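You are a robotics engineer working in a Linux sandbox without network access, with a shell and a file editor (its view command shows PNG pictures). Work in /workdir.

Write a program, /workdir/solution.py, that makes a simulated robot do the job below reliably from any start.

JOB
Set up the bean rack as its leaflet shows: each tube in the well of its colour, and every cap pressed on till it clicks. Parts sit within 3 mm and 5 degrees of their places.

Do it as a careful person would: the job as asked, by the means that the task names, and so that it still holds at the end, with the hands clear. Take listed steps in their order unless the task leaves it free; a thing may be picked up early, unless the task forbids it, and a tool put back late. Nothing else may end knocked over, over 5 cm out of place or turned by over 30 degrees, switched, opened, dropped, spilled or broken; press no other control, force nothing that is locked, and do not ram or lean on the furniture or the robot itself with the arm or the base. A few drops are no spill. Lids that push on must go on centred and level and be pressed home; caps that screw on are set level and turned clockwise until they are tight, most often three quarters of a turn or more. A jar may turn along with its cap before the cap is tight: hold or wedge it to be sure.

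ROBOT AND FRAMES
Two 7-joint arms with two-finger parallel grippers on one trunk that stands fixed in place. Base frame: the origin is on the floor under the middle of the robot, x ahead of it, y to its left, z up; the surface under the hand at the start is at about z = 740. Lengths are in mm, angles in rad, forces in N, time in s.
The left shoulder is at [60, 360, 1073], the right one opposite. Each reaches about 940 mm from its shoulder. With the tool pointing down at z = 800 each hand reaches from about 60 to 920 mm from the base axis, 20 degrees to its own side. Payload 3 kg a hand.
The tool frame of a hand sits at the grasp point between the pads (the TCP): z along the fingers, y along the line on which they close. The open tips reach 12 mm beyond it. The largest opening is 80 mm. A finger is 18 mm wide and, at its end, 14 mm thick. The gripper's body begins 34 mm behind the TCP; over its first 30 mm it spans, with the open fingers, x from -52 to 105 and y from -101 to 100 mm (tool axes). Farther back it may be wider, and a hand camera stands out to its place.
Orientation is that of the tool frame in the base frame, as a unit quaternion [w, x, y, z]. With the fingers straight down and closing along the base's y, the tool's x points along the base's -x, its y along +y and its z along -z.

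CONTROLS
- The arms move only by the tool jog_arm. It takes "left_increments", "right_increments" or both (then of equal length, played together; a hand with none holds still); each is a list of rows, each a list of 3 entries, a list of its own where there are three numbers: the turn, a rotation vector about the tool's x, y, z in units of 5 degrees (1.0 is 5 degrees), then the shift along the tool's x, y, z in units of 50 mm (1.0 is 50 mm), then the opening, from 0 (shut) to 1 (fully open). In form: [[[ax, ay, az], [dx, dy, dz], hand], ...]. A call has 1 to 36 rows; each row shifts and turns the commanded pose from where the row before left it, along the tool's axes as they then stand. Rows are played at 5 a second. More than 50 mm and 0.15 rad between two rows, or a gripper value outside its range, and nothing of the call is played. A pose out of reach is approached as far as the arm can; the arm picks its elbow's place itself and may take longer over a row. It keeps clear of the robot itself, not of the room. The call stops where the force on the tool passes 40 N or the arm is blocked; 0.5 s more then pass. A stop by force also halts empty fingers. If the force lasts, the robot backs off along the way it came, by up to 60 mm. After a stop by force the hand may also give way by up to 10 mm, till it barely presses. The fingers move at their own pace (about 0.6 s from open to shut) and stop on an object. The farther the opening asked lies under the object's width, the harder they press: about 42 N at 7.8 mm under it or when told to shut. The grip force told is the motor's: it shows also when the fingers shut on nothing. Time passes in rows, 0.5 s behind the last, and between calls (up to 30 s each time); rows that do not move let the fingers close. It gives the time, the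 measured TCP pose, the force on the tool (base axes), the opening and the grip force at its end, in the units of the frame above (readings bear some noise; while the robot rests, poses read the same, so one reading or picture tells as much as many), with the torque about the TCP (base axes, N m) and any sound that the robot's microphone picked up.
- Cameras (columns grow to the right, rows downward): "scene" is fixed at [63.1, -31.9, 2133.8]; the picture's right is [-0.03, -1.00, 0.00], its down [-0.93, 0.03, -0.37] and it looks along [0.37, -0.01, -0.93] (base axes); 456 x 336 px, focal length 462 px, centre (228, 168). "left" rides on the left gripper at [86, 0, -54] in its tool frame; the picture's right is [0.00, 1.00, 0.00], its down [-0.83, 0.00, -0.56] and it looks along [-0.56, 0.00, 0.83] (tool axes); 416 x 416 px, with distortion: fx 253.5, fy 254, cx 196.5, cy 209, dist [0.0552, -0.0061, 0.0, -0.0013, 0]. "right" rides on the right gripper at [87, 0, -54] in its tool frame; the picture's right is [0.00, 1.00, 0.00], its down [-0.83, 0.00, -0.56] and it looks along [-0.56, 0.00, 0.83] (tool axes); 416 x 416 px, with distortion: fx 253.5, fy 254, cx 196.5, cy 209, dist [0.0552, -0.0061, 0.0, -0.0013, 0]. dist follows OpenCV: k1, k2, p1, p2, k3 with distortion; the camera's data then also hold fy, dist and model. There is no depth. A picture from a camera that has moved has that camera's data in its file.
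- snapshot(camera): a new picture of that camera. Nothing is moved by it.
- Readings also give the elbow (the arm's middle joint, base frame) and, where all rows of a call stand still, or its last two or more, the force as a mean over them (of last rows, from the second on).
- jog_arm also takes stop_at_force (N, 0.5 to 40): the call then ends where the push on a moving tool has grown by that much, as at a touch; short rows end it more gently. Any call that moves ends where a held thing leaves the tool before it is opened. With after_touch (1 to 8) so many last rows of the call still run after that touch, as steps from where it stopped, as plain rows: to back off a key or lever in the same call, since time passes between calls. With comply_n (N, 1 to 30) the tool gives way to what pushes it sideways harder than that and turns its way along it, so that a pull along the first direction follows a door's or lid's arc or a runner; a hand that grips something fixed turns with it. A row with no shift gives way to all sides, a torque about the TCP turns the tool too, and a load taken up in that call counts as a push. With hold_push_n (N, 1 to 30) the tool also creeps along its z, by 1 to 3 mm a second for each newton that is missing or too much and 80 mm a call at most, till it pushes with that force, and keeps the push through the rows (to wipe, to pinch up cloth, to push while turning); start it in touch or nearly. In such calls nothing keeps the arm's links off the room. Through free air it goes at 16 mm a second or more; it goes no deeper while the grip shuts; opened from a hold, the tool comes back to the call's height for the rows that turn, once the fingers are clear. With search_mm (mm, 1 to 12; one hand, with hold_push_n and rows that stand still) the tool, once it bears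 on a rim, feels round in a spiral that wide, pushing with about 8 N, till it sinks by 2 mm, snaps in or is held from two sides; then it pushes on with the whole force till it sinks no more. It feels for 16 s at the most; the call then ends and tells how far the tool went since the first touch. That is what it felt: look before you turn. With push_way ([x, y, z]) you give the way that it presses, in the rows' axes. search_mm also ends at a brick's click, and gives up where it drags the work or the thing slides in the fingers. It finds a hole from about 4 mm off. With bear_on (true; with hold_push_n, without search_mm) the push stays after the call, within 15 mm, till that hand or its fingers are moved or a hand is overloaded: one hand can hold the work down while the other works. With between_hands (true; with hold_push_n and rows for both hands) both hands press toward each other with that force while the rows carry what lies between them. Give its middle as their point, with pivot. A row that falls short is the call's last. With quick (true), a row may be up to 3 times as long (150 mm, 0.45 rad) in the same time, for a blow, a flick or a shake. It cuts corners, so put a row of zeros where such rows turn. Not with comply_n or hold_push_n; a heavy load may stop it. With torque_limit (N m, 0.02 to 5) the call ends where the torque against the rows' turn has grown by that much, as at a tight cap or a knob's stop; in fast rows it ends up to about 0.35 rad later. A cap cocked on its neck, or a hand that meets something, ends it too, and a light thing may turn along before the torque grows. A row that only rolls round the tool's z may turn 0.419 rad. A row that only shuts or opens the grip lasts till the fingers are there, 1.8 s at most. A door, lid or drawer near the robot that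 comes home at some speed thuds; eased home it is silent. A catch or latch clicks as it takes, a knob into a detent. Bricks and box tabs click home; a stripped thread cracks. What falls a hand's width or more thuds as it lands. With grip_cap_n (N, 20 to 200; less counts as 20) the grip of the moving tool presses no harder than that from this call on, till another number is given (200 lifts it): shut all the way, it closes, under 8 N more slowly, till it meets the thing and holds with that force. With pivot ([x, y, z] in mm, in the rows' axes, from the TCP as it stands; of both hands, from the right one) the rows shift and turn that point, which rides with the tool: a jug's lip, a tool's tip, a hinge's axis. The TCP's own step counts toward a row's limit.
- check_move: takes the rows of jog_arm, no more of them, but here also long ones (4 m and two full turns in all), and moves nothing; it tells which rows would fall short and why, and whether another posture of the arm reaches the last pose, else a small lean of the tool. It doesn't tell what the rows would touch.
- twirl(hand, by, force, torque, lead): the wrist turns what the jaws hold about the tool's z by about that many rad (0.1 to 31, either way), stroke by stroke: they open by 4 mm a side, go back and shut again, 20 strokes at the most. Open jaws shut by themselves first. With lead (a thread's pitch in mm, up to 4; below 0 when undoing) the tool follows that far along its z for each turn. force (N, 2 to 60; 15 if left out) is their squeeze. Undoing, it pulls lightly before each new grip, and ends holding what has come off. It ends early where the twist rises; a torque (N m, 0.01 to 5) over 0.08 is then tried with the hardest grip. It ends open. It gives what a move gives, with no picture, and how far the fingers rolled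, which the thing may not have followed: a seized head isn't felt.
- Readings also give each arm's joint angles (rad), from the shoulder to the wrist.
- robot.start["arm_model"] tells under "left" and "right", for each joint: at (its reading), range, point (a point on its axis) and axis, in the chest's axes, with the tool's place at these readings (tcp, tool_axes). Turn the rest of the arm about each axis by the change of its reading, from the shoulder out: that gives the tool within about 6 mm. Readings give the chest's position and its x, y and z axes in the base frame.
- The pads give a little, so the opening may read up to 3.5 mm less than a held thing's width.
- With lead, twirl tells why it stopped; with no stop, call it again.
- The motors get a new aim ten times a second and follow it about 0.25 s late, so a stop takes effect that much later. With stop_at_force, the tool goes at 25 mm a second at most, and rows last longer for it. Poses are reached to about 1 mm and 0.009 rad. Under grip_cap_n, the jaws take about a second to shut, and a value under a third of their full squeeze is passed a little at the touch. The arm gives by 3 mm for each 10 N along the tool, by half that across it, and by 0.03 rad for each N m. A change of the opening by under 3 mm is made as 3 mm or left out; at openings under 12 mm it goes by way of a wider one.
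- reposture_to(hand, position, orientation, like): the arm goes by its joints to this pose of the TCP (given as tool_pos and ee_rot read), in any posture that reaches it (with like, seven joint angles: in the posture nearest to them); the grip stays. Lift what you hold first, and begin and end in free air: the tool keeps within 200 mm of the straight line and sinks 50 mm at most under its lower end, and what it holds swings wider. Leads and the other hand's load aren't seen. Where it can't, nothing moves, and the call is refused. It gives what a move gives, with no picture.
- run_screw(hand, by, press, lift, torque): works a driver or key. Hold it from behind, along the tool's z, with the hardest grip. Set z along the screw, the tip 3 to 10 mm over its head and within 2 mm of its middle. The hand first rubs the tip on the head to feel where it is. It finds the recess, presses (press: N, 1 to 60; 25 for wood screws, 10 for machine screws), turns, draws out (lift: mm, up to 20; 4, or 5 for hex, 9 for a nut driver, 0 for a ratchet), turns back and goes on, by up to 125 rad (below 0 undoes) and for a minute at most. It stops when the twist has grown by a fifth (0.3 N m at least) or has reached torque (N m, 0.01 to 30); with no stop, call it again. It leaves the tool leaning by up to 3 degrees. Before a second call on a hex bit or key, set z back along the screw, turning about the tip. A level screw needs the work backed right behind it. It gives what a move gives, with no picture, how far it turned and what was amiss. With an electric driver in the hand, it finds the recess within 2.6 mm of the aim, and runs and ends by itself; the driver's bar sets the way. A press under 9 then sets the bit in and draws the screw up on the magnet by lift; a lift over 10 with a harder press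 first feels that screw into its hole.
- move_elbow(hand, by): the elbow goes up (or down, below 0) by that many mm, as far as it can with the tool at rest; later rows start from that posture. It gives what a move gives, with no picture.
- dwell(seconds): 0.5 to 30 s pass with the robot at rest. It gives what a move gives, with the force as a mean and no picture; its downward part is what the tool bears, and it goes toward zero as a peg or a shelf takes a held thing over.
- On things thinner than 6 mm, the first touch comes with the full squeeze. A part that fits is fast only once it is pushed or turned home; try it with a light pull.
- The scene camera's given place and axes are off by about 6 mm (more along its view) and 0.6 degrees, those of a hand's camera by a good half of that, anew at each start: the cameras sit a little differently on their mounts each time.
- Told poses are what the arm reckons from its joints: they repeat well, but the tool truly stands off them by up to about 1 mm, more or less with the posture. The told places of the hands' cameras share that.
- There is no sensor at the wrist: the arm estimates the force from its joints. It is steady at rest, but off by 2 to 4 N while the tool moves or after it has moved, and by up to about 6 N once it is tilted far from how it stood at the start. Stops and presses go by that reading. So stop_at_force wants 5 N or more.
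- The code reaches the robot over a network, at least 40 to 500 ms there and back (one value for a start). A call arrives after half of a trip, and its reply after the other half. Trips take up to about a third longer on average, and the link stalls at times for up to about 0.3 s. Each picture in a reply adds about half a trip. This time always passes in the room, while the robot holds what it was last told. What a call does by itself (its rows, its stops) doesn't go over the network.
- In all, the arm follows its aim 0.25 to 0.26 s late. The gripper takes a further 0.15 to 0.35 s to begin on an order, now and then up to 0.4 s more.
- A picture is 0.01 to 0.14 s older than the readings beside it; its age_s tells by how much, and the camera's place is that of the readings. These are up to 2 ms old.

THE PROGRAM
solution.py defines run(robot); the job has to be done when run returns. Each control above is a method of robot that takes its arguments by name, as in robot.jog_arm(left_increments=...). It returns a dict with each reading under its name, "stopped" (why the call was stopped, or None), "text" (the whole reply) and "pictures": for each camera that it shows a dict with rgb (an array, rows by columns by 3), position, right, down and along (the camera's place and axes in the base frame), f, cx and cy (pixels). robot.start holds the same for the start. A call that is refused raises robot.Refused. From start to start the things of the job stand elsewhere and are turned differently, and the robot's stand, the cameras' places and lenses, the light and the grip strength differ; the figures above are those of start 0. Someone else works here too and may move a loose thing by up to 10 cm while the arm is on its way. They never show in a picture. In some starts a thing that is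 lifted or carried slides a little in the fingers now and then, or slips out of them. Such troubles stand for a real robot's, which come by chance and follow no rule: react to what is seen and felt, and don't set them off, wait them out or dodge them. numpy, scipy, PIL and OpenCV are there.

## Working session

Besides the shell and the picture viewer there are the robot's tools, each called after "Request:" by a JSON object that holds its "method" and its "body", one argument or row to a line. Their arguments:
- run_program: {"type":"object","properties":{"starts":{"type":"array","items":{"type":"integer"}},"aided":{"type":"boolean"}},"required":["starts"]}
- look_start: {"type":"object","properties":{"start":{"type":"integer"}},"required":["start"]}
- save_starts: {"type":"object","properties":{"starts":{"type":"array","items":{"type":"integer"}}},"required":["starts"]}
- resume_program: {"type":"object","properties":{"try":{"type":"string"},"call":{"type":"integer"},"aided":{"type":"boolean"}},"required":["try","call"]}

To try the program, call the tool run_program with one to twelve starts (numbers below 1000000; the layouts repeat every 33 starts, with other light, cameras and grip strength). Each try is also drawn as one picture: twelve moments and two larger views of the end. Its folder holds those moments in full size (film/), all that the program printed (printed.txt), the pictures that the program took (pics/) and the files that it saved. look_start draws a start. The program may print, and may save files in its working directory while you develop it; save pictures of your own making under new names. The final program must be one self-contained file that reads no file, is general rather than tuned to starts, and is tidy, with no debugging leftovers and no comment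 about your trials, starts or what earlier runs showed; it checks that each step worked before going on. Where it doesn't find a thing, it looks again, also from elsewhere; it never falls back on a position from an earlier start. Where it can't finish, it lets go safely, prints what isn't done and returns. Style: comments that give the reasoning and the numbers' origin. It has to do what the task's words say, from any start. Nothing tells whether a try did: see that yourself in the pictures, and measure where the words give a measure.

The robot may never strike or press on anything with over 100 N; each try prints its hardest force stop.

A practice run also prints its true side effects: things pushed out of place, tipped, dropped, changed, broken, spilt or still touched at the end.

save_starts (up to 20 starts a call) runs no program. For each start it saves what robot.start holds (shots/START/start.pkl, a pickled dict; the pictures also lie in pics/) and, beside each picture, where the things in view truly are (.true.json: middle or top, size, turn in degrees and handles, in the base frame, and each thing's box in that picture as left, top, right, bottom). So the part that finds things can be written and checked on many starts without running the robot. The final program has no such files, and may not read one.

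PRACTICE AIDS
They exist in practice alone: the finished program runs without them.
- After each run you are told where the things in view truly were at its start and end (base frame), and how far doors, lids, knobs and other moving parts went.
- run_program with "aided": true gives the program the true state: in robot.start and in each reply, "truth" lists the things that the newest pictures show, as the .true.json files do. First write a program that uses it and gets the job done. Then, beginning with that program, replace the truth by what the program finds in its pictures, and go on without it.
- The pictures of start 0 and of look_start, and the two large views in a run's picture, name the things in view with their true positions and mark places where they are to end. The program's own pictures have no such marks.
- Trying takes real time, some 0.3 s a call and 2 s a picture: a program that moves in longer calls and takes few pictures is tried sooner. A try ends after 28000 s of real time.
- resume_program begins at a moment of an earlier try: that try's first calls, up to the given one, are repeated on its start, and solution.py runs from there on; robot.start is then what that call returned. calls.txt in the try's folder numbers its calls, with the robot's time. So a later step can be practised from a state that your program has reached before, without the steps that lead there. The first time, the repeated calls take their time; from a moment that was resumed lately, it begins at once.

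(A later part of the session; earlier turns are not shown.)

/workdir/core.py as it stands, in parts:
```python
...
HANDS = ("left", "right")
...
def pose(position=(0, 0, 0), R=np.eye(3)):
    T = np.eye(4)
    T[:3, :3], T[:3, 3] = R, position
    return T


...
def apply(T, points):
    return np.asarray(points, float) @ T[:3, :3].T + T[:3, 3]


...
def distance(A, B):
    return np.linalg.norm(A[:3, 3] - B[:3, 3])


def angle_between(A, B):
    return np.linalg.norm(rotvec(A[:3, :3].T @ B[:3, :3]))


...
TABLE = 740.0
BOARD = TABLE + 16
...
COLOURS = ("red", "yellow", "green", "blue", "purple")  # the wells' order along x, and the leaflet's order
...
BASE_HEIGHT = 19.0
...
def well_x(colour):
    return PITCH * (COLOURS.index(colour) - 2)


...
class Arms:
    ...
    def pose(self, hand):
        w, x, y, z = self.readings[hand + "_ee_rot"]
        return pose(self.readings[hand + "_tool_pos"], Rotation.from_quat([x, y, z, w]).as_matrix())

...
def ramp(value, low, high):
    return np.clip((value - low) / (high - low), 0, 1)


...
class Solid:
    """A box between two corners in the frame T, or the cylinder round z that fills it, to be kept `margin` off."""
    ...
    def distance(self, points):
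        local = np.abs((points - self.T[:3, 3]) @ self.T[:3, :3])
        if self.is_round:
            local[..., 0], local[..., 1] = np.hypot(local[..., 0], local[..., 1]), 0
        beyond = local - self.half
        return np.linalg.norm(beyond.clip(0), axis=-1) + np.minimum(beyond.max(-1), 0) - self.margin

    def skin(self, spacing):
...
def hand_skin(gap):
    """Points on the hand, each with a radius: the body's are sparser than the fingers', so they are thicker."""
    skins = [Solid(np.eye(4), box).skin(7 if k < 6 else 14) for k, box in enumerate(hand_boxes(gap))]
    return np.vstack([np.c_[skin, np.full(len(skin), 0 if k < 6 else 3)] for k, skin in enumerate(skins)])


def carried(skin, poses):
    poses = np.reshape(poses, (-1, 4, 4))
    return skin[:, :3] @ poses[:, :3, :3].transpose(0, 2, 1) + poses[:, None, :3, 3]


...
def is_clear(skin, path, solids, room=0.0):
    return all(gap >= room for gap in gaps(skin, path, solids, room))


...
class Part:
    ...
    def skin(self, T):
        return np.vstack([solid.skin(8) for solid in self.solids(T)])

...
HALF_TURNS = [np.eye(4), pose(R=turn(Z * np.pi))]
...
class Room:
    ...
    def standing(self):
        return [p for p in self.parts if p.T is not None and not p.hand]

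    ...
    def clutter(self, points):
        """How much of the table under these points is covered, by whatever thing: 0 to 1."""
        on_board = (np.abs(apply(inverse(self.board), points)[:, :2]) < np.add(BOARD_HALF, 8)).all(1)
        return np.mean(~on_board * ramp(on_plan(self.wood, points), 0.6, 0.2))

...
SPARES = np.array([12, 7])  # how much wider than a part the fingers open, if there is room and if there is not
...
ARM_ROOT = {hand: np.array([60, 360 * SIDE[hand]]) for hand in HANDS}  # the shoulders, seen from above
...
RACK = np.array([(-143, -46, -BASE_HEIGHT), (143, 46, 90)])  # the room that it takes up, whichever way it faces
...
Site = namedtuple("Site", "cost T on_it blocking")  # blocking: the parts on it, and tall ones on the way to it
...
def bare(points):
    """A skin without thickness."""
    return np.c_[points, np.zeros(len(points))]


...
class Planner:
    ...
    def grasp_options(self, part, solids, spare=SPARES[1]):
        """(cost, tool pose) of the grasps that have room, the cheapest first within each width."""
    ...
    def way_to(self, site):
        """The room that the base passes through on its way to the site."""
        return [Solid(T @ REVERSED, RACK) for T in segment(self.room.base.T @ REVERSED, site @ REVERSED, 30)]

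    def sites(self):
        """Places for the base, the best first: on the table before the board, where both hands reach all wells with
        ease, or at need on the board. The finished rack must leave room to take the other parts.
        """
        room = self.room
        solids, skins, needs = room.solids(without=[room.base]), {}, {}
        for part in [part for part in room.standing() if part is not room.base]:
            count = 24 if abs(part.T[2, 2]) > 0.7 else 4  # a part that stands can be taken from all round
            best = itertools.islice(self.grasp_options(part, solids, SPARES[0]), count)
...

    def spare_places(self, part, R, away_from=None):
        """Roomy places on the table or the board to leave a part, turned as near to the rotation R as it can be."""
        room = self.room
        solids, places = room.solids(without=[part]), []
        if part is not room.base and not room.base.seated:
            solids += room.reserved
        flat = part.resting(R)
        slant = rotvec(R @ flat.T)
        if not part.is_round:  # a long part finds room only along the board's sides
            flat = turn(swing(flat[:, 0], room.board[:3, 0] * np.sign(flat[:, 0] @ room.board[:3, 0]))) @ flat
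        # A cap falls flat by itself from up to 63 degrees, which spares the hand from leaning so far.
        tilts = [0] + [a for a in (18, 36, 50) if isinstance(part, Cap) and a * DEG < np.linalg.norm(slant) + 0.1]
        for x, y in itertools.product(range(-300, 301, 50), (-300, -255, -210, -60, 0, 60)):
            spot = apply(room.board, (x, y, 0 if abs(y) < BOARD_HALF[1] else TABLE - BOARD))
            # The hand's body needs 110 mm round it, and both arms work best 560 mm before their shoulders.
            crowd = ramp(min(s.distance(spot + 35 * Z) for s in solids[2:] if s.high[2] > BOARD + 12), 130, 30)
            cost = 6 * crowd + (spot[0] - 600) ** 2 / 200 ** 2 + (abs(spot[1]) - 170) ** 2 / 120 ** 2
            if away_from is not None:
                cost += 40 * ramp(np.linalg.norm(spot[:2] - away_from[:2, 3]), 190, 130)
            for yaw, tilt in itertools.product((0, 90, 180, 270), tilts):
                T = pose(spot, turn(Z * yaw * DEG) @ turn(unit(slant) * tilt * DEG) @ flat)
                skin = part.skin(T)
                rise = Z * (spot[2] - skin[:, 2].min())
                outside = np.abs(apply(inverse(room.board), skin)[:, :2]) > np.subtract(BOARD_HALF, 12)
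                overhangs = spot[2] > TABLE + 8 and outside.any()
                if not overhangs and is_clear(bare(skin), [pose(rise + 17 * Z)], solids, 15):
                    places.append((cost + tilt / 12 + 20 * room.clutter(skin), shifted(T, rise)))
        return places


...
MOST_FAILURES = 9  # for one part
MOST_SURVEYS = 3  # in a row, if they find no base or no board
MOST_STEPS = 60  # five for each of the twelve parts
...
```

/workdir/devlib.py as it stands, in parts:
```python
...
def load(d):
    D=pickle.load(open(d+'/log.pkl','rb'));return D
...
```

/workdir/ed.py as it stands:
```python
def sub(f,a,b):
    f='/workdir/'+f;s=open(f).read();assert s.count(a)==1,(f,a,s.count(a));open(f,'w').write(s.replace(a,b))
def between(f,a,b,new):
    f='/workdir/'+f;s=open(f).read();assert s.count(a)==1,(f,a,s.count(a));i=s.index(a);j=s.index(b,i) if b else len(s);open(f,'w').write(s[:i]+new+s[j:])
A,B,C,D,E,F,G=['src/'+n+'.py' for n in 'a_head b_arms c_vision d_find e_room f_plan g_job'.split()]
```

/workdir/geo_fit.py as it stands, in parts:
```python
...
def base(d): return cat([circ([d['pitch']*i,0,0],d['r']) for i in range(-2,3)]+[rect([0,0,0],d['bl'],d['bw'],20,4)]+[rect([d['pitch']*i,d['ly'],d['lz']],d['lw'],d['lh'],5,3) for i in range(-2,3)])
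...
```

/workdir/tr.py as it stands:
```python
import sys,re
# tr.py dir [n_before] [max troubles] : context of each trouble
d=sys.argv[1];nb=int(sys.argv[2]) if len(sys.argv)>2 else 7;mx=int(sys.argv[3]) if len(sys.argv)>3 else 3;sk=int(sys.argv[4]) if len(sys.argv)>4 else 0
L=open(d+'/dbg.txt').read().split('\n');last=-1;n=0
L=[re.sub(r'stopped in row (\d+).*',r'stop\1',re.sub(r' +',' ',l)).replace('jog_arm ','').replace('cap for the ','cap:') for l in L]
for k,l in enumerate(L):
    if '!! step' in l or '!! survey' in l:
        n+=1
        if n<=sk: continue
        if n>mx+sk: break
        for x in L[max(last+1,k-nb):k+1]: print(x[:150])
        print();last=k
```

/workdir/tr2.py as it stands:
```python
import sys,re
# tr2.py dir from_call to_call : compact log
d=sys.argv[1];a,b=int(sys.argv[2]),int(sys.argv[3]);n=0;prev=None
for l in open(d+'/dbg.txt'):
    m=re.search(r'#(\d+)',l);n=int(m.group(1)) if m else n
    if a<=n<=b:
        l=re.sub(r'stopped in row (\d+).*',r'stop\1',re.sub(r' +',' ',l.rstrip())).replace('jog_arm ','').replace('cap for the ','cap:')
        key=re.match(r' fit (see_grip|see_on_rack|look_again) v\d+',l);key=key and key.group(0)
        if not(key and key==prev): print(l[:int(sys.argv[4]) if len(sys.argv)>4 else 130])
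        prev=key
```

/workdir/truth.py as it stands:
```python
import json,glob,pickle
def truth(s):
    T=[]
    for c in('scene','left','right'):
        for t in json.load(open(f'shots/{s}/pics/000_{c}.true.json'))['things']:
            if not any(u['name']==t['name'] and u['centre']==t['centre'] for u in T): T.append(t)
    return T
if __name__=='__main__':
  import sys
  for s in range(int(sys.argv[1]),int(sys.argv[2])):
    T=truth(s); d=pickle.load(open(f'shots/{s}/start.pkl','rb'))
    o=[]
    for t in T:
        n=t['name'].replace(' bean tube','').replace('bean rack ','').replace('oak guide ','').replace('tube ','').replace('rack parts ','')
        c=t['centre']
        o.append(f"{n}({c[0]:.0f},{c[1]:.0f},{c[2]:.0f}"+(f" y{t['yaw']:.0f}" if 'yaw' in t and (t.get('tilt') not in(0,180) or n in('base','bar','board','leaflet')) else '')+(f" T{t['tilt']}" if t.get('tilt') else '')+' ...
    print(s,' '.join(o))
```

Request:
{"method": "run_program", "body": {
  "starts": [161,133,134,137,138,141,143,147,148,150,155,162],
  "aided": true
}}

```text
start 161: the program ran to its end; ended at 335 s after 147 calls; force stops 0; side effects: none; picture: runs/026_start161/film.png
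truly, at the start (base frame, mm): bean rack base middle [699.0, 50.0, 788.0], turned -90.0 degrees; oak guide bar middle [565.0, 50.0, 770.0], turned -90.0 degrees; red bean tube middle [461.0, 114.0, 788.0], turned 7.0 degrees; yellow bean tube middle [688.0, 271.0, 803.0], turned -152.0 degrees; green bean tube middle [459.0, 234.0, 788.0], turned 134.0 degrees; blue bean tube middle [623.0, 78.0, 804.0], turned -21.0 degrees; purple bean tube middle [845.0, 281.0, 755.0], turned -90.0 degrees; tube cap middle [785.0, 128.0, 757.0], turned 80.0 degrees; tube cap middle [526.0, -173.0, 765.0], turned 17.0 degrees; tube cap middle [498.0, -4.0, 758.0], turned 44.0 degrees; tube cap middle [507.0, -234.0, 758.0], turned 72.0 degrees; tube cap middle [497.0, -100.0, 758.0], turned 21.0 degrees; rack parts board middle [640.0, 50.0, 752.0], turned -90.0 degrees
truly, at the end (base frame, mm): bean rack base middle [328.0, 0.0, 772.0], turned -90.0 degrees; oak guide bar middle [334.0, 0.0, 797.0], turned -90.0 degrees; red bean tube middle [334.0, 100.0, 800.0], turned 67.0 degrees; yellow bean tube middle [688.0, 271.0, 804.0], turned -152.0 degrees; green bean tube middle [459.0, 234.0, 788.0], turned 134.0 degrees; blue bean tube middle [580.0, 250.0, 804.0], turned -21.0 degrees; purple bean tube middle [845.0, 281.0, 755.0], turned -90.0 degrees; tube cap middle [785.0, 128.0, 757.0], turned 80.0 degrees; tube cap middle [526.0, -173.0, 765.0], turned 17.0 degrees; tube cap middle [489.0, -12.0, 749.0], turned 40.0 degrees; tube cap middle [507.0, -234.0, 758.0], turned 72.0 degrees; tube cap middle [486.0, -104.0, 749.0], turned 26.0 degrees; rack parts board middle [640.0, 50.0, 752.0], turned -90.0 degrees; red napkin middle [603.0, -429.0, 748.0], its own corners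 [[572.0, -302.0, 741.0], [641.0, -484.0, 754.0], [619.0, -382.0, 755.0], [730.0, -435.0, 749.0]], 36% lying open
Trouble: the base has left the fingers
base, bar and red done
call cap

start 133: the program ran to its end; ended at 322 s after 133 calls; force stops 0; side effects: none; picture: runs/026_start133/film.png
truly, at the start (base frame, mm): bean rack base middle [699.0, 9.0, 788.0], turned 115.0 degrees; oak guide bar middle [565.0, 0.0, 770.0], turned -90.0 degrees; red bean tube middle [479.0, 132.0, 788.0], turned -117.0 degrees; yellow bean tube middle [750.0, 194.0, 803.0], turned 38.0 degrees; green bean tube middle [522.0, 219.0, 804.0], turned 42.0 degrees; blue bean tube middle [755.0, 279.0, 803.0], turned 107.0 degrees; purple bean tube middle [441.0, -36.0, 755.0], turned -56.0 degrees; tube cap middle [698.0, -184.0, 765.0], turned -46.0 degrees; tube cap middle [685.0, -255.0, 765.0], turned 90.0 degrees; tube cap middle [497.0, -197.0, 758.0], turned -82.0 degrees; tube cap middle [603.0, -277.0, 765.0], turned -104.0 degrees; tube cap middle [543.0, -263.0, 765.0], turned -172.0 degrees; red napkin middle [603.0, -479.0, 748.0], its own corners [[572.0, -352.0, 741.0], [641.0, -534.0, 754.0], [619.0, -432.0, 755.0], [730.0, -485.0, 749.0]], 36% lying open; rack parts board middle [640.0, 0.0, 752.0], turned -90.0 degrees; bean rack leaflet middle [914.0, -242.0, 873.0], turned -90.0 degrees
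truly, at the end (base frame, mm): bean rack base middle [325.0, 0.0, 772.0], turned 90.0 degrees; oak guide bar middle [319.0, 0.0, 797.0], turned -90.0 degrees; red bean tube middle [319.0, -99.0, 800.0], turned -161.0 degrees; yellow bean tube middle [750.0, 194.0, 804.0], turned 38.0 degrees; green bean tube middle [522.0, 219.0, 804.0], turned 42.0 degrees; blue bean tube middle [755.0, 279.0, 804.0], turned 107.0 degrees; purple bean tube middle [444.0, -43.0, 755.0], turned -70.0 degrees; tube cap middle [698.0, -184.0, 765.0], turned -46.0 degrees; tube cap middle [685.0, -255.0, 765.0], turned 90.0 degrees; tube cap middle [497.0, -197.0, 758.0], turned -81.0 degrees; tube cap middle [603.0, -277.0, 765.0], turned -104.0 degrees; tube cap middle [543.0, -263.0, 765.0], turned -172.0 degrees; rack parts board middle [640.0, 0.0, 752.0], turned -90.0 degrees; red napkin middle [603.0, -479.0, 748.0], its own corners [[572.0, -352.0, 741.0], [641.0, -534.0, 754.0], [619.0, -432.0, 755.0], [730.0, -485.0, 749.0]], 36% lying open
Trouble: the base has left the fingers
base, bar and red done
call cap

start 134: the program ran to its end; ended at 349 s after 138 calls; force stops 0; side effects: none; picture: runs/026_start134/film.png
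truly, at the start (base frame, mm): bean rack base middle [752.0, 4.0, 787.0], turned 177.0 degrees; oak guide bar middle [565.0, 0.0, 770.0], turned -90.0 degrees; red bean tube middle [465.0, 199.0, 788.0], turned -147.0 degrees; yellow bean tube middle [827.0, 81.0, 755.0], turned -98.0 degrees; green bean tube middle [489.0, 257.0, 788.0], turned 125.0 degrees; blue bean tube middle [751.0, 250.0, 803.0], turned -151.0 degrees; purple bean tube middle [698.0, 122.0, 803.0], turned 18.0 degrees; tube cap middle [664.0, -279.0, 765.0], turned 111.0 degrees; tube cap middle [532.0, -266.0, 765.0], turned 78.0 degrees; tube cap middle [497.0, -23.0, 758.0], turned 82.0 degrees; tube cap middle [586.0, -186.0, 765.0], turned 77.0 degrees; tube cap middle [660.0, -81.0, 765.0], turned -105.0 degrees; red napkin middle [603.0, -479.0, 748.0], its own corners [[572.0, -352.0, 741.0], [641.0, -534.0, 754.0], [619.0, -432.0, 755.0], [730.0, -485.0, 749.0]], 36% lying open; bean rack leaflet middle [892.0, -294.0, 873.0], turned -89.0 degrees; rack parts board middle [640.0, 0.0, 752.0], turned -90.0 degrees
truly, at the end (base frame, mm): bean rack base middle [340.0, -1.0, 772.0], turned 90.0 degrees; oak guide bar middle [334.0, -1.0, 797.0], turned -90.0 degrees; red bean tube middle [334.0, -101.0, 800.0], turned 168.0 degrees; yellow bean tube middle [827.0, 81.0, 755.0], turned -98.0 degrees; green bean tube middle [489.0, 257.0, 788.0], turned 125.0 degrees; blue bean tube middle [751.0, 250.0, 804.0], turned -151.0 degrees; purple bean tube middle [698.0, 122.0, 804.0], turned 18.0 degrees; tube cap middle [664.0, -279.0, 765.0], turned 111.0 degrees; tube cap middle [532.0, -266.0, 765.0], turned 78.0 degrees; tube cap middle [496.0, -23.0, 758.0], turned 82.0 degrees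; tube cap middle [586.0, -186.0, 765.0], turned 77.0 degrees; tube cap middle [660.0, -79.0, 765.0], turned -105.0 degrees; rack parts board middle [640.0, 0.0, 752.0], turned -90.0 degrees; red napkin middle [603.0, -479.0, 748.0], its own corners [[572.0, -352.0, 741.0], [641.0, -534.0, 754.0], [619.0, -432.0, 755.0], [730.0, -485.0, 749.0]], 36% lying open; bean rack leaflet middle [892.0, -294.0, 873.0], turned -89.0 degrees
Trouble: the base has left the fingers
base, bar and red done
call cap

start 137: the program ran to its end; ended at 448 s after 186 calls; force stops 0; side effects: none; picture: runs/026_start137/film.png
truly, at the start (base frame, mm): bean rack base middle [784.0, 27.0, 785.0], turned 0.0 degrees; oak guide bar middle [567.0, -53.0, 770.0], turned -88.0 degrees; red bean tube middle [445.0, 97.0, 755.0], turned 94.0 degrees; yellow bean tube middle [681.0, 142.0, 803.0], turned -111.0 degrees; green bean tube middle [548.0, 229.0, 804.0], turned 55.0 degrees; blue bean tube middle [636.0, 208.0, 803.0], turned 39.0 degrees; purple bean tube middle [640.0, -121.0, 804.0], turned -30.0 degrees; tube cap middle [688.0, -391.0, 749.0], turned 174.0 degrees; tube cap middle [723.0, -178.0, 765.0], turned -163.0 degrees; tube cap middle [711.0, -60.0, 765.0], turned -119.0 degrees; tube cap middle [552.0, -310.0, 765.0], turned -177.0 degrees; tube cap middle [456.0, -253.0, 749.0], turned -77.0 degrees; rack parts board middle [642.0, -50.0, 752.0], turned -88.0 degrees; red napkin middle [603.0, -529.0, 748.0], its own corners [[572.0, -402.0, 741.0], [641.0, -584.0, 754.0], [619.0, -482.0, 755.0], [730.0, -535.0, 749.0]], 36% lying open; bean rack leaflet middle [903.0, -333.0, 873.0], turned -89.0 degrees
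truly, at the end (base frame, mm): bean rack base middle [314.0, -14.0, 772.0], turned -88.0 degrees; oak guide bar middle [320.0, -13.0, 797.0], turned -88.0 degrees; red bean tube middle [316.0, 87.0, 800.0], turned 104.0 degrees; yellow bean tube middle [681.0, 142.0, 804.0], turned -111.0 degrees; green bean tube middle [548.0, 229.0, 804.0], turned 55.0 degrees; blue bean tube middle [636.0, 208.0, 804.0], turned 39.0 degrees; purple bean tube middle [713.0, -298.0, 804.0], turned -31.0 degrees; tube cap middle [688.0, -391.0, 749.0], turned 174.0 degrees; tube cap middle [723.0, -178.0, 765.0], turned -163.0 degrees; tube cap middle [711.0, -60.0, 765.0], turned -119.0 degrees; tube cap middle [552.0, -310.0, 765.0], turned -177.0 degrees; tube cap middle [456.0, -253.0, 749.0], turned -77.0 degrees; rack parts board middle [642.0, -50.0, 752.0], turned -88.0 degrees
Trouble: the fingers missed the base
Trouble: the base has left the fingers
base, bar and red done
call cap

start 138: the program ran to its end; ended at 452 s after 174 calls; force stops 0; side effects: none; picture: runs/026_start138/film.png
truly, at the start (base frame, mm): bean rack base middle [699.0, -50.0, 788.0], turned -90.0 degrees; oak guide bar middle [565.0, -50.0, 770.0], turned -90.0 degrees; red bean tube middle [464.0, 33.0, 788.0], turned -30.0 degrees; yellow bean tube middle [836.0, 162.0, 755.0], turned 89.0 degrees; green bean tube middle [540.0, 199.0, 804.0], turned -85.0 degrees; blue bean tube middle [713.0, 209.0, 803.0], turned 134.0 degrees; purple bean tube middle [645.0, 183.0, 803.0], turned -41.0 degrees; tube cap middle [568.0, -296.0, 765.0], turned -144.0 degrees; tube cap middle [497.0, -171.0, 758.0], turned 172.0 degrees; tube cap middle [499.0, -27.0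, 758.0], turned -99.0 degrees; tube cap middle [627.0, -177.0, 765.0], turned -95.0 degrees; tube cap middle [732.0, -320.0, 765.0], turned -147.0 degrees; rack parts board middle [640.0, -50.0, 752.0], turned -90.0 degrees; red napkin middle [603.0, -529.0, 748.0], its own corners [[572.0, -402.0, 741.0], [641.0, -584.0, 754.0], [619.0, -482.0, 755.0], [730.0, -535.0, 749.0]], 36% lying open; bean rack leaflet middle [899.0, -245.0, 873.0], turned -86.0 degrees
truly, at the end (base frame, mm): bean rack base middle [326.0, -2.0, 772.0], turned -88.0 degrees; oak guide bar middle [332.0, -2.0, 797.0], turned -88.0 degrees; red bean tube middle [328.0, 99.0, 800.0], turned 27.0 degrees; yellow bean tube middle [836.0, 162.0, 755.0], turned 89.0 degrees; green bean tube middle [540.0, 199.0, 804.0], turned -85.0 degrees; blue bean tube middle [713.0, 209.0, 804.0], turned 134.0 degrees; purple bean tube middle [645.0, 183.0, 804.0], turned -41.0 degrees; tube cap middle [568.0, -296.0, 765.0], turned -144.0 degrees; tube cap middle [497.0, -171.0, 758.0], turned 172.0 degrees; tube cap middle [499.0, -27.0, 758.0], turned -99.0 degrees; tube cap middle [623.0, -178.0, 765.0], turned -95.0 degrees; tube cap middle [732.0, -320.0, 765.0], turned -147.0 degrees; rack parts board middle [640.0, -50.0, 752.0], turned -90.0 degrees
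Trouble: the base has left the fingers
Trouble: the guide bar does not seem to sit right
base, bar and red done
call cap

start 141: the program ran to its end; ended at 338 s after 145 calls; force stops 0; side effects: none; picture: runs/026_start141/film.png
truly, at the start (base frame, mm): bean rack base middle [699.0, 50.0, 788.0], turned -90.0 degrees; oak guide bar middle [565.0, 50.0, 770.0], turned -90.0 degrees; red bean tube middle [592.0, 402.0, 755.0], turned 180.0 degrees; yellow bean tube middle [835.0, 281.0, 755.0], turned -89.0 degrees; green bean tube middle [520.0, 269.0, 804.0], turned 173.0 degrees; blue bean tube middle [700.0, 286.0, 803.0], turned 88.0 degrees; purple bean tube middle [628.0, 204.0, 804.0], turned -4.0 degrees; tube cap middle [529.0, -254.0, 757.0], turned 132.0 degrees; tube cap middle [729.0, -221.0, 765.0], turned -29.0 degrees; tube cap middle [663.0, -188.0, 765.0], turned 84.0 degrees; tube cap middle [632.0, -252.0, 758.0], turned 140.0 degrees; tube cap middle [547.0, -147.0, 765.0], turned 57.0 degrees; red napkin middle [603.0, -429.0, 748.0], its own corners [[572.0, -302.0, 741.0], [641.0, -484.0, 754.0], [619.0, -382.0, 755.0], [730.0, -435.0, 749.0]], 36% lying open; rack parts board middle [640.0, 50.0, 752.0], turned -90.0 degrees; bean rack leaflet middle [904.0, -239.0, 873.0], turned -92.0 degrees
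truly, at the end (base frame, mm): bean rack base middle [329.0, 0.0, 772.0], turned -90.0 degrees; oak guide bar middle [335.0, 0.0, 797.0], turned -90.0 degrees; red bean tube middle [335.0, 100.0, 800.0], turned 4.0 degrees; yellow bean tube middle [835.0, 281.0, 755.0], turned -89.0 degrees; green bean tube middle [520.0, 269.0, 804.0], turned 173.0 degrees; blue bean tube middle [700.0, 286.0, 804.0], turned 88.0 degrees; purple bean tube middle [580.0, 250.0, 804.0], turned -4.0 degrees; tube cap middle [529.0, -254.0, 757.0], turned 132.0 degrees; tube cap middle [729.0, -221.0, 765.0], turned -29.0 degrees; tube cap middle [663.0, -188.0, 765.0], turned 84.0 degrees; tube cap middle [632.0, -252.0, 758.0], turned 140.0 degrees; tube cap middle [547.0, -147.0, 765.0], turned 57.0 degrees; rack parts board middle [640.0, 50.0, 752.0], turned -90.0 degrees
Trouble: the base has left the fingers
base, bar and red done
call cap

start 143: the program ran to its end; ended at 332 s after 149 calls; force stops 0; side effects: none; picture: runs/026_start143/film.png
truly, at the start (base frame, mm): bean rack base middle [708.0, 0.0, 788.0], turned -94.0 degrees; oak guide bar middle [572.0, -16.0, 770.0], turned -91.0 degrees; red bean tube middle [557.0, 224.0, 804.0], turned -68.0 degrees; yellow bean tube middle [772.0, 189.0, 803.0], turned -90.0 degrees; green bean tube middle [464.0, 118.0, 788.0], turned -165.0 degrees; blue bean tube middle [655.0, 232.0, 803.0], turned 71.0 degrees; purple bean tube middle [625.0, -81.0, 804.0], turned 9.0 degrees; tube cap middle [730.0, -207.0, 765.0], turned 89.0 degrees; tube cap middle [458.0, -205.0, 749.0], turned 168.0 degrees; tube cap middle [638.0, -254.0, 765.0], turned 68.0 degrees; tube cap middle [717.0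, -271.0, 765.0], turned -65.0 degrees; tube cap middle [544.0, -291.0, 765.0], turned -75.0 degrees; rack parts board middle [647.0, -16.0, 752.0], turned -91.0 degrees; bean rack leaflet middle [909.0, -287.0, 873.0], turned -90.0 degrees
truly, at the end (base frame, mm): bean rack base middle [323.0, 11.0, 772.0], turned -91.0 degrees; oak guide bar middle [329.0, 12.0, 797.0], turned -91.0 degrees; red bean tube middle [330.0, 112.0, 800.0], turned -100.0 degrees; yellow bean tube middle [772.0, 189.0, 804.0], turned -90.0 degrees; green bean tube middle [590.0, 183.0, 804.0], turned -74.0 degrees; blue bean tube middle [655.0, 232.0, 804.0], turned 71.0 degrees; purple bean tube middle [586.0, -217.0, 804.0], turned 9.0 degrees; tube cap middle [730.0, -207.0, 765.0], turned 89.0 degrees; tube cap middle [458.0, -205.0, 749.0], turned 168.0 degrees; tube cap middle [638.0, -254.0, 765.0], turned 68.0 degrees; tube cap middle [717.0, -271.0, 765.0], turned -65.0 degrees; tube cap middle [544.0, -291.0, 765.0], turned -75.0 degrees; rack parts board middle [647.0, -16.0, 752.0], turned -91.0 degrees
Trouble: the base has left the fingers
base, bar and red done
call cap

start 147: the program ran to its end; ended at 410 s after 179 calls; force stops 0; side effects: none; picture: runs/026_start147/film.png
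truly, at the start (base frame, mm): bean rack base middle [758.0, 173.0, 788.0], turned -89.0 degrees; oak guide bar middle [565.0, 100.0, 770.0], turned -90.0 degrees; red bean tube middle [443.0, 169.0, 755.0], turned 91.0 degrees; yellow bean tube middle [725.0, 450.0, 755.0], turned 5.0 degrees; green bean tube middle [621.0, 253.0, 804.0], turned -6.0 degrees; blue bean tube middle [626.0, 125.0, 804.0], turned -152.0 degrees; purple bean tube middle [433.0, 105.0, 755.0], turned -91.0 degrees; tube cap middle [506.0, -189.0, 757.0], turned 89.0 degrees; tube cap middle [678.0, -125.0, 765.0], turned 3.0 degrees; tube cap middle [465.0, -33.0, 749.0], turned -78.0 degrees; tube cap middle [561.0, -170.0, 765.0], turned 31.0 degrees; tube cap middle [616.0, -83.0, 765.0], turned -101.0 degrees; bean rack leaflet middle [910.0, -170.0, 873.0], turned -90.0 degrees; rack parts board middle [640.0, 100.0, 752.0], turned -90.0 degrees; red napkin middle [603.0, -379.0, 748.0], its own corners [[572.0, -252.0, 741.0], [641.0, -434.0, 754.0], [619.0, -332.0, 755.0], [730.0, -385.0, 749.0]], 36% lying open
truly, at the end (base frame, mm): bean rack base middle [314.0, 0.0, 772.0], turned -90.0 degrees; oak guide bar middle [320.0, 0.0, 797.0], turned -90.0 degrees; red bean tube middle [320.0, 100.0, 800.0], turned 117.0 degrees; yellow bean tube middle [725.0, 450.0, 755.0], turned 5.0 degrees; green bean tube middle [579.0, 352.0, 804.0], turned -5.0 degrees; blue bean tube middle [579.0, 302.0, 804.0], turned -152.0 degrees; purple bean tube middle [433.0, 105.0, 755.0], turned -91.0 degrees; tube cap middle [506.0, -189.0, 757.0], turned 89.0 degrees; tube cap middle [678.0, -125.0, 765.0], turned 3.0 degrees; tube cap middle [465.0, -33.0, 749.0], turned -78.0 degrees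; tube cap middle [561.0, -170.0, 765.0], turned 31.0 degrees; tube cap middle [616.0, -83.0, 765.0], turned -101.0 degrees; rack parts board middle [640.0, 100.0, 752.0], turned -90.0 degrees
Trouble: the base has left the fingers
base, bar and red done
call cap

start 148: the program ran to its end; ended at 378 s after 165 calls; force stops 0; side effects: none; picture: runs/026_start148/film.png
truly, at the start (base frame, mm): bean rack base middle [735.0, 0.0, 788.0], turned 93.0 degrees; oak guide bar middle [565.0, -50.0, 770.0], turned -90.0 degrees; red bean tube middle [541.0, 268.0, 788.0], turned 148.0 degrees; yellow bean tube middle [441.0, -32.0, 755.0], turned -92.0 degrees; green bean tube middle [477.0, 62.0, 788.0], turned 64.0 degrees; blue bean tube middle [629.0, 48.0, 804.0], turned -103.0 degrees; purple bean tube middle [832.0, 216.0, 755.0], turned -84.0 degrees; tube cap middle [497.0, -102.0, 758.0], turned -68.0 degrees; tube cap middle [517.0, -345.0, 758.0], turned 58.0 degrees; tube cap middle [623.0, -240.0, 765.0], turned 60.0 degrees; tube cap middle [711.0, -309.0, 765.0], turned 89.0 degrees; tube cap middle [527.0, -241.0, 765.0], turned -91.0 degrees; rack parts board middle [640.0, -50.0, 752.0], turned -90.0 degrees
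truly, at the end (base frame, mm): bean rack base middle [312.0, 1.0, 772.0], turned 90.0 degrees; oak guide bar middle [306.0, 0.0, 797.0], turned -90.0 degrees; red bean tube middle [306.0, -99.0, 800.0], turned 72.0 degrees; yellow bean tube middle [701.0, -201.0, 771.0], turned -92.0 degrees; green bean tube middle [580.0, 200.0, 804.0], turned 64.0 degrees; blue bean tube middle [700.0, 200.0, 804.0], turned -104.0 degrees; purple bean tube middle [832.0, 216.0, 755.0], turned -84.0 degrees; tube cap middle [497.0, -102.0, 758.0], turned -68.0 degrees; tube cap middle [517.0, -345.0, 758.0], turned 58.0 degrees; tube cap middle [623.0, -240.0, 765.0], turned 60.0 degrees; tube cap middle [711.0, -309.0, 765.0], turned 89.0 degrees; tube cap middle [527.0, -241.0, 765.0], turned -91.0 degrees; rack parts board middle [640.0, -50.0, 752.0], turned -90.0 degrees
Trouble: the base has left the fingers
base, bar and red done
call cap

start 150: the program ran to its end; ended at 358 s after 135 calls; force stops 0; side effects: none; picture: runs/026_start150/film.png
truly, at the start (base frame, mm): bean rack base middle [733.0, 40.0, 788.0], turned -88.0 degrees; oak guide bar middle [565.0, 50.0, 770.0], turned -90.0 degrees; red bean tube middle [494.0, 320.0, 788.0], turned -117.0 degrees; yellow bean tube middle [736.0, 322.0, 803.0], turned -44.0 degrees; green bean tube middle [461.0, 260.0, 788.0], turned 54.0 degrees; blue bean tube middle [644.0, 161.0, 803.0], turned -119.0 degrees; purple bean tube middle [716.0, 266.0, 803.0], turned -134.0 degrees; tube cap middle [497.0, -217.0, 758.0], turned 19.0 degrees; tube cap middle [637.0, -226.0, 765.0], turned 167.0 degrees; tube cap middle [620.0, -104.0, 765.0], turned 179.0 degrees; tube cap middle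 [498.0, -51.0, 758.0], turned -93.0 degrees; tube cap middle [652.0, 103.0, 765.0], turned 77.0 degrees; rack parts board middle [640.0, 50.0, 752.0], turned -90.0 degrees
truly, at the end (base frame, mm): bean rack base middle [299.0, 1.0, 772.0], turned -90.0 degrees; oak guide bar middle [305.0, 0.0, 797.0], turned -90.0 degrees; red bean tube middle [304.0, 101.0, 800.0], turned -119.0 degrees; yellow bean tube middle [736.0, 322.0, 804.0], turned -44.0 degrees; green bean tube middle [461.0, 260.0, 788.0], turned 54.0 degrees; blue bean tube middle [639.0, 251.0, 804.0], turned -119.0 degrees; purple bean tube middle [716.0, 266.0, 804.0], turned -134.0 degrees; tube cap middle [497.0, -217.0, 758.0], turned 19.0 degrees; tube cap middle [637.0, -226.0, 765.0], turned 167.0 degrees; tube cap middle [620.0, -104.0, 765.0], turned 179.0 degrees; tube cap middle [498.0, -51.0, 758.0], turned -93.0 degrees; tube cap middle [652.0, 103.0, 765.0], turned 77.0 degrees; rack parts board middle [640.0, 50.0, 752.0], turned -90.0 degrees; red napkin middle [603.0, -429.0, 748.0], its own corners [[572.0, -302.0, 741.0], [641.0, -484.0, 754.0], [619.0, -382.0, 755.0], [730.0, -435.0, 749.0]], 36% lying open
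Trouble: the base has left the fingers
base, bar and red done
call cap

start 155: the program ran to its end; ended at 423 s after 170 calls; force stops 0; side effects: none; picture: runs/026_start155/film.png
truly, at the start (base frame, mm): bean rack base middle [688.0, 14.0, 788.0], turned -91.0 degrees; oak guide bar middle [554.0, 17.0, 770.0], turned -91.0 degrees; red bean tube middle [483.0, 151.0, 788.0], turned 74.0 degrees; yellow bean tube middle [750.0, 214.0, 803.0], turned -162.0 degrees; green bean tube middle [537.0, 229.0, 804.0], turned 158.0 degrees; blue bean tube middle [755.0, 298.0, 803.0], turned 1.0 degrees; purple bean tube middle [699.0, 248.0, 803.0], turned -126.0 degrees; tube cap middle [710.0, -177.0, 765.0], turned 89.0 degrees; tube cap middle [672.0, -289.0, 757.0], turned -108.0 degrees; tube cap middle [657.0, -184.0, 765.0], turned 87.0 degrees; tube cap middle [535.0, -286.0, 757.0], turned -130.0 degrees; tube cap middle [572.0, -174.0, 765.0], turned -36.0 degrees; rack parts board middle [629.0, 15.0, 752.0], turned -91.0 degrees; bean rack leaflet middle [891.0, -270.0, 873.0], turned -93.0 degrees; red napkin middle [603.0, -479.0, 748.0], its own corners [[572.0, -352.0, 741.0], [641.0, -534.0, 754.0], [619.0, -432.0, 755.0], [730.0, -485.0, 749.0]], 36% lying open
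truly, at the end (base frame, mm): bean rack base middle [317.0, -2.0, 772.0], turned -91.0 degrees; oak guide bar middle [323.0, -2.0, 797.0], turned -91.0 degrees; red bean tube middle [325.0, 98.0, 800.0], turned 10.0 degrees; yellow bean tube middle [750.0, 214.0, 804.0], turned -162.0 degrees; green bean tube middle [537.0, 229.0, 804.0], turned 158.0 degrees; blue bean tube middle [755.0, 298.0, 803.0], turned 1.0 degrees; purple bean tube middle [699.0, 248.0, 804.0], turned -126.0 degrees; tube cap middle [710.0, -177.0, 765.0], turned 89.0 degrees; tube cap middle [672.0, -289.0, 757.0], turned -108.0 degrees; tube cap middle [657.0, -184.0, 765.0], turned 87.0 degrees; tube cap middle [535.0, -286.0, 757.0], turned -130.0 degrees; tube cap middle [572.0, -174.0, 765.0], turned -36.0 degrees; rack parts board middle [629.0, 15.0, 752.0], turned -91.0 degrees; red napkin middle [603.0, -479.0, 748.0], its own corners [[572.0, -352.0, 741.0], [641.0, -534.0, 754.0], [619.0, -432.0, 755.0], [730.0, -485.0, 749.0]], 36% lying open; bean rack leaflet middle [891.0, -270.0, 873.0], turned -93.0 degrees
Trouble: the base has left the fingers
base, bar and red done
call cap

start 162: the program ran to its end; ended at 444 s after 177 calls; force stops 0; side effects: none; picture: runs/026_start162/film.png
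truly, at the start (base frame, mm): bean rack base middle [812.0, 46.0, 787.0], turned 2.0 degrees; oak guide bar middle [628.0, -24.0, 770.0], turned -90.0 degrees; red bean tube middle [511.0, 63.0, 755.0], turned -90.0 degrees; yellow bean tube middle [818.0, 242.0, 803.0], turned -69.0 degrees; green bean tube middle [616.0, 207.0, 804.0], turned 31.0 degrees; blue bean tube middle [777.0, 170.0, 803.0], turned -16.0 degrees; purple bean tube middle [687.0, -51.0, 804.0], turned 123.0 degrees; tube cap middle [775.0, -205.0, 765.0], turned -126.0 degrees; tube cap middle [700.0, -289.0, 765.0], turned -47.0 degrees; tube cap middle [627.0, -246.0, 765.0], turned 163.0 degrees; tube cap middle [560.0, 2.0, 758.0], turned 39.0 degrees; tube cap middle [690.0, -110.0, 765.0], turned -47.0 degrees; red napkin middle [653.0, -479.0, 748.0], its own corners [[622.0, -352.0, 741.0], [691.0, -534.0, 754.0], [669.0, -432.0, 755.0], [780.0, -485.0, 749.0]], 36% lying open; bean rack leaflet middle [951.0, -295.0, 873.0], turned -89.0 degrees; rack parts board middle [703.0, -24.0, 752.0], turned -90.0 degrees
truly, at the end (base frame, mm): bean rack base middle [361.0, 1.0, 772.0], turned -90.0 degrees; oak guide bar middle [367.0, 2.0, 797.0], turned -90.0 degrees; red bean tube middle [366.0, 102.0, 800.0], turned 34.0 degrees; yellow bean tube middle [818.0, 242.0, 804.0], turned -69.0 degrees; green bean tube middle [616.0, 207.0, 804.0], turned 31.0 degrees; blue bean tube middle [702.0, 226.0, 804.0], turned -17.0 degrees; purple bean tube middle [701.0, -174.0, 804.0], turned 123.0 degrees; tube cap middle [775.0, -205.0, 765.0], turned -126.0 degrees; tube cap middle [699.0, -289.0, 765.0], turned -47.0 degrees; tube cap middle [627.0, -246.0, 765.0], turned 163.0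 degrees; tube cap middle [505.0, 4.0, 749.0], turned 36.0 degrees; tube cap middle [690.0, -110.0, 765.0], turned -47.0 degrees; rack parts board middle [703.0, -24.0, 752.0], turned -90.0 degrees
Trouble: the base has left the fingers
base, bar and red done
call cap
```

```bash
cd /workdir && python3 tr.py runs/026_start137 6 1; python3 tr.py runs/026_start138 9 1 1; grep -c . sim_all.txt; grep '!!' sim_all.txt | cut -c1-600; cut -d' ' -f1,2 sim_all.txt | tr '\n' ' '
```

```text
 fit see_grip v15 d[-18.1 0.6 7.5] r[ -0. -20.6 -0. ] sh0.85 n65
 #38 t92 lower purple tube
 #41 right [ 713.3 -297.8 835.8] F[-1.8 -0.2 0.8] gap29.7 stop8
 -> True left [0.9 0.2 2. ] [ 713.3 -297.8 835.8] y45 l1
 #47 t117 close_on base left [781.5 33.9 780.7] y0 l2
 !! close_on Trouble('the fingers missed the base')
 !! step Trouble('the fingers missed the base')

 fit see_seat v38 d[-0.1 0.1 0.3] r[ 0.1 0. -0.1] sh0.88 n108
 #116 t302 lower guide bar
 #119 right [333.4 -0.3 810.8] F[ 1.1 -0.6 0.1] gap45.3 stop7
 #121 right [331.4 -1.3 796.8] F[ 0.8 -1.9 2.2] gap45.3 stop1
 -> True left [-2.7 -1.1 -0.7] [331.4 -1.3 796.8] y92 l1
 fit see_on_rack v39 d[-2.5 -0.7 4.8] r[-0. -0.3 1.5] sh0.58 n128
 fit see_on_rack v39 d[-2.5 -0.7 0.8] r[-0. -0.3 1.5] sh0.58 n128
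 fit see_on_rack v39 d[-2.5 -0.7 -4.2] r[-0. -0.3 1.5] sh0.58 n128
 fit see_on_rack v39 d[-2.5 -0.7 -9.2] r[-0. -0.3 1.5] sh0.58 n128
 !! step Trouble('the guide bar does not seem to sit right')

22
4!! 130s e365 bas:Ry90l0 >y90l0 gui:Ry90l0 >y90l0 red:Ly-90l0 >y-90l0 yel:Ly-60l0 >y-90l0 gre:Ly-60l0 >y-90l0 blu:Ly-60l0 >y-90l0 pur:Ly-60l0 >y-105l0 cap:Ry166l31 >y120l6 cap:Ry60l0 >y90l0 TIMEOUT ABORT
5!! 130s e443 pur:Ry60l0 LEAVE >y60l0 @396,-309 bas:Ly-0l1 >y-88l6 gui:Ry92l0 >y92l0 red:Ly4l0 [y-100l45]Ry97l52 <short> NOPARK[ 468.2   59.8 1000. ] >y107l0 R yel:Ly-60l0 >y-103l0 gre:Ly-60l0 >y-103l0 blu:Ly-60l0 >y-103l0 pur:Ry60l0 LEAVE >y60l0 @577,98 pur:Ly-75l0 >y-103l0 cap:Ry45l0 [y30l90]Ly-104l84 R >y-88l6 TIMEOUT ABORT
6!! 130s e447 red:Ly-90l0 LEAVE >y-0l0 @430,250 bas:Ry90l0 >y90l0 gui:Ry90l0 >y90l0 red:Ly-60l0 >y-90l0 yel:Ly-1l12 [y-100l30]Ry80l76 NOPARK[ 474.6   42.3 1000. ] >y90l0 R gre:Ly-60l0 >y-105l0 blu:Ly-45l0 >y-105l0 pur:Ly-60l0 >y-105l0 cap:Ry45l0 >y105l0 cap:Ry166l25 >y120l12 cap:Ry166l29 >y105l12 TIMEOUT ABORT
8!! 130s e420 ROOM(bas) blu:Ly-75l0 LEAVE >y-75l0 @636,187 bas:Ry-171l1 >y91l6 gui:Ry91l0 >y91l0 red:Ly-60l0 >y-89l0 yel:Ly-60l0 >y-89l0 gre:Ly-60l0 >y-104l0 blu:Ly-60l0 >y-104l0 pur:Ly-60l0 >y-104l0 cap:Ry45l0 >y106l0 cap:Ry45l0 >y106l0 cap:Ry45l0 >y91l0 TIMEOUT ABORT
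9!! 130s e310 pur:Ly-60l0 LEAVE >y-60l0 @385,250 bas:Ly-90l0 >y-90l0 gui:Ly-90l0 >y-90l0 red:Ly90l0 [y-100l45]Ry97l52 R >y105l0 R yel:Ly-179l12 [y-90l45]Ry90l45 R >y90l12 gre:Ly-60l0 >y-105l0 blu:Ly-45l0 >y-105l0 pur:Ly-60l0 >y-105l0 cap:Ry75l27 >y105l6 cap:Ry30l0 >y105l0 TIMEOUT ABORT
10!! 130s e257 pur:Ly-75l0 LEAVE >y-75l0 @485,300 bas:Ly-80l6 TIMEOUT ABORT
11!! 130s e385 gre:Ly-75l0 LEAVE >y-75l0 @397,288 pur:Ry75l0 LEAVE >y75l0 @433,-262 TIMEOUT ABORT
1! 30s 3! 29s 4!! 130s 5!! 130s 6!! 130s 8!! 130s 9!! 130s 10!! 130s 11!! 130s 13! 119s 12! 124s 14! 36s 15! 39s 17! 29s 16! 35s 18! 29s 21! 37s 22! 25s 23! 26s 24! 27s 25! 33s 27! 38s 
```

```bash
cd /workdir && python3 tr2.py runs/026_start137 0 115 210 | cut -c1-150; python3 - <<'E'
from devlib import *
L=load('runs/026_start137')['log']
for i,l in enumerate(L):
    if l['tag']=='approach' and l['call']<115:
        print(i,l['call'],[(t['centre'],t['tilt'],t['yaw']) for t in l['truth'] if 'base' in t['name']], l['parts']['base'][0][:3,2:].T.round(3).tolist())
E
```

```text
#0 t0 survey
 bas[783 33 771]z1.0 gui[567 -53 774]z1.0 red[445 97 755]z-0.0 yel[680 142 804]z1.0 gre[547 229 804]z1.0 blu[636 209 804]z1.0 pur[ 640 -121 804]z1.0 c
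#30 t58 step base
 #32 t81 close_on purple tube right [ 639.9 -119.9 835.4] y45 l0
 gap 29.7 grip [-0.7 0. 32.6] q [ 0.1 0.6 0.4 1.9 -0.3 0.7 -0.2]
 #36 t88 leave purple tube
 fit see_grip v15 d[ 0.1 0.6 -0.2] r[-0. -0.5 -0. ] sh0.85 n65
 #38 t92 lower purple tube
 #41 right [ 713.3 -297.8 835.8] F[-1.8 -0.2 0.8] gap29.7 stop8
 -> True left [0.9 0.2 2. ] [ 713.3 -297.8 835.8] y45 l1
 #47 t117 close_on base left [781.5 33.9 780.7] y0 l2
 !! close_on Trouble('the fingers missed the base')
 !! step Trouble('the fingers missed the base')
#54 t129 survey
 bas[783 32 771]z1.0 gui[567 -53 774]z1.0 red[445 97 755]z-0.0 yel[681 142 804]z1.0 gre[547 230 804]z1.0 blu[636 209 804]z1.0 pur[ 713 -298 804]z1.0 c
#83 t186 step base
 #85 reposture_to right [ 604.9 -330.4 1170.5] F[-0.8 -1.9 0.2] gap79.8
 #87 t221 close_on base left [781.8 32.5 780.6] y0 l1
 gap 46.0 grip [-0. 0. 6.7] q [ 0.4 1.2 0. 0.8 -0. 1.1 0.4]
 SHORT left [779.9 33.6 778.6] y1 l1 wanted [781.8 32.5 787.6] y0 l1 [ 0.4 1.2 0. 0.8 -0. 1.1 0.4]
 #94 left [335.6 12.8 855.8] F[-0.3 1. 0.3] gap53.8 thud
 DROP base [369.3 13.4 841.1]
 !! step Trouble('the base has left the fingers')
#96 t242 survey
 bas[355 11 758]z1.0 gui[567 -53 774]z1.0 red[445 97 755]z-0.0 yel[680 142 804]z1.0 gre[547 229 804]z1.0 blu[635 208 804]z1.0 pur[ 713 -298 804]z1.0 c
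14 32 [([784.0, 27.0, 785.0], 5, 0.0)] [[0.094, 0.003, 0.996], [782.795, 33.121, 771.309]]
17 47 [([784.0, 27.0, 785.0], 5, 0.0)] [[0.094, 0.003, 0.996], [782.795, 33.121, 771.309]]
32 87 [([784.0, 26.0, 785.0], 5, 0.0)] [[0.095, 0.007, 0.995], [782.986, 32.051, 771.359]]
```

```bash
cd /workdir && for d in runs/02[0-6]*; do [ -f $d/dbg.txt ] && grep -B3 "!! close_on" $d/dbg.txt | grep -v "fit " | sed "s|^|${d:5:14}|; s/  */ /g" | cut -c1-150; done | tail -50; (OMP_NUM_THREADS=1 python3 sim.py all > sim_all.txt 2>&1 &)
```

```text
020_start107#249 t544 step cap for the yellow tube
020_start107 hollow look_again -0.07
020_start107 #251 t549 close_on cap for the yellow tube right [ 691.1 -315.5 768.8] y45 l0
020_start107 !! close_on Trouble('the fingers missed the cap for the yellow tube')
020_start126#188 t465 step cap for the yellow tube
020_start126 hollow look_again -0.07
020_start126 #190 t471 close_on cap for the yellow tube right [ 835.6 -246.7 769.5] y45 l6
020_start126 !! close_on Trouble('the fingers missed the cap for the yellow tube')
020_start130#259 t536 step cap for the purple tube
020_start130 hollow look_again -0.07
020_start130 #261 t542 close_on cap for the purple tube right [ 698.2 -328.8 770.4] y45 l0
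020_start130 !! close_on Trouble('the fingers missed the cap for the purple tube')
021_start142 hollow look_again -0.07
021_start142 #164 t360 close_on cap for the red tube right [ 727.5 -159.6 770.3] y60 l0
021_start142 #166 jog_arm right [ 727.9 -159.9 785.7] F[ 0.9 -0.5 1.8] gap47.9 stopped in row 8 (right hand): the force on the tool changed by as much
021_start142 !! close_on Trouble('the fingers missed the cap for the red tube')
022_start121 hollow look_again -0.08
022_start121 #255 t580 close_on cap for the blue tube right [ 630.6 -114.9 769.8] y75 l0
022_start121 #257 jog_arm right [ 631.8 -114.9 786.1] F[1.6 1.1 3.1] gap48.4 stopped in row 8 (right hand): the force on the tool changed by as much a
022_start121 !! close_on Trouble('the fingers missed the cap for the blue tube')
026_start137 #41 jog_arm right [ 713.3 -297.8 835.8] F[-1.8 -0.2 0.8] gap29.7 stopped in row 8 (right hand): the force on the tool changed by as much 
026_start137 -> True left [0.9 0.2 2. ] [ 713.3 -297.8 835.8] y45 l1
026_start137 #47 t117 close_on base left [781.5 33.9 780.7] y0 l2
026_start137 !! close_on Trouble('the fingers missed the base')
```

```bash
cd /workdir && python3 - <<'E'
from ed import *
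between(F,'    def sites(self):','    def spare_places(','''    def site_cost(self, T):
        """The rack is best midway between the arms, on a bare place, and not nearer to them than their elbows fold."""
        wells = apply(T, [X * well_x(colour) for colour in COLOURS])[:, :2]
        nearest = min(np.linalg.norm(wells - ARM_ROOT[hand], axis=1).min() for hand in HANDS)
        return (T[1, 3] / 100) ** 2 + 6 * ramp(nearest, 355, 315) + 20 * self.room.clutter(Solid(T, RACK).skin(20))

    def sites(self):
        """Places for the base, the best first: on the table before the board or, at need, on the board itself."""
        room, still = self.room, [np.eye(4)]
        solids, skins, needs = room.solids(without=[room.base]), {}, {}
        for part in [part for part in room.standing() if part is not room.base]:
            skins[part] = bare(part.skin(part.T))
            count = 24 if abs(part.T[2, 2]) > 0.7 else 4  # a part that stands can be taken from all round
            if best := list(itertools.islice(self.grasp_options(part, solids, SPARES[0]), count)):
                needs[part] = carried(hand_skin(part.width + SPARES[0])[::3], [tool for _, tool in best])
        tall = [part for part, skin in skins.items() if skin[:, 2].max() > TABLE + 55]  # higher than a lying tube
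        spots = [(((y + 305) / 40) ** 2, (x, y, TABLE - BOARD))
                 for x in range(-250, 251, 25) for y in (-335, -320, -305, -290)]
        spots += [(40, (x, 50, 0)) for x in range(-125, 126, 25)]
        sites = []
        for cost, spot in spots:
            T = room.board @ pose(spot + Z * BASE_HEIGHT)
            if abs(T[1, 3]) > 200:  # the far hand would not reach all wells
                continue
            cost += self.site_cost(T)
            on_it = [part for part, skin in skins.items() if not is_clear(skin, still, [Solid(T, RACK)], 5)]
            upper = Solid(T, RACK * (1, 0.5, 1))  # the finished rack must leave room to take the other parts
            cramps = {part: 6 * ramp(upper.distance(hands).min(1).max(), 25, 0) ** 2 for part, hands in needs.items()}
            for site in T @ np.array(HALF_TURNS):
                way = self.way_to(site)
                blocking = on_it + [p for p in tall if p not in on_it and not is_clear(skins[p], still, way, 14)]
                extra = 2 * len(blocking) + sum(cramp for part, cramp in cramps.items() if part not in blocking)
                sites.append(Site(cost + extra + angle_between(room.base.T, site), site, on_it, blocking))
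        return sorted(sites, key=lambda site: site.cost)

''')
sub(G,'MOST_SURVEYS = 3  # in a row, if they find no base or no board','MOST_SURVEYS = 4  # in a row, if they fail or find no base or no board')
E
awk 'length>120{print FILENAME": "FNR}' src/*.py; sleep 500; cut -d' ' -f1,2 sim_all.txt | tr '\n' ' '
```

```text
1! 33s 3! 29s 5! 34s 6! 26s 9! 25s 8! 26s 10! 25s 11! 32s 12! 27s 13! 27s 14! 27s 15! 29s 16! 31s 17! 24s 18! 28s 21! 24s 22! 27s 23! 26s 24! 25s 25! 32s 27! 37s 29! 30s 30! 28s 31! 27s 
```

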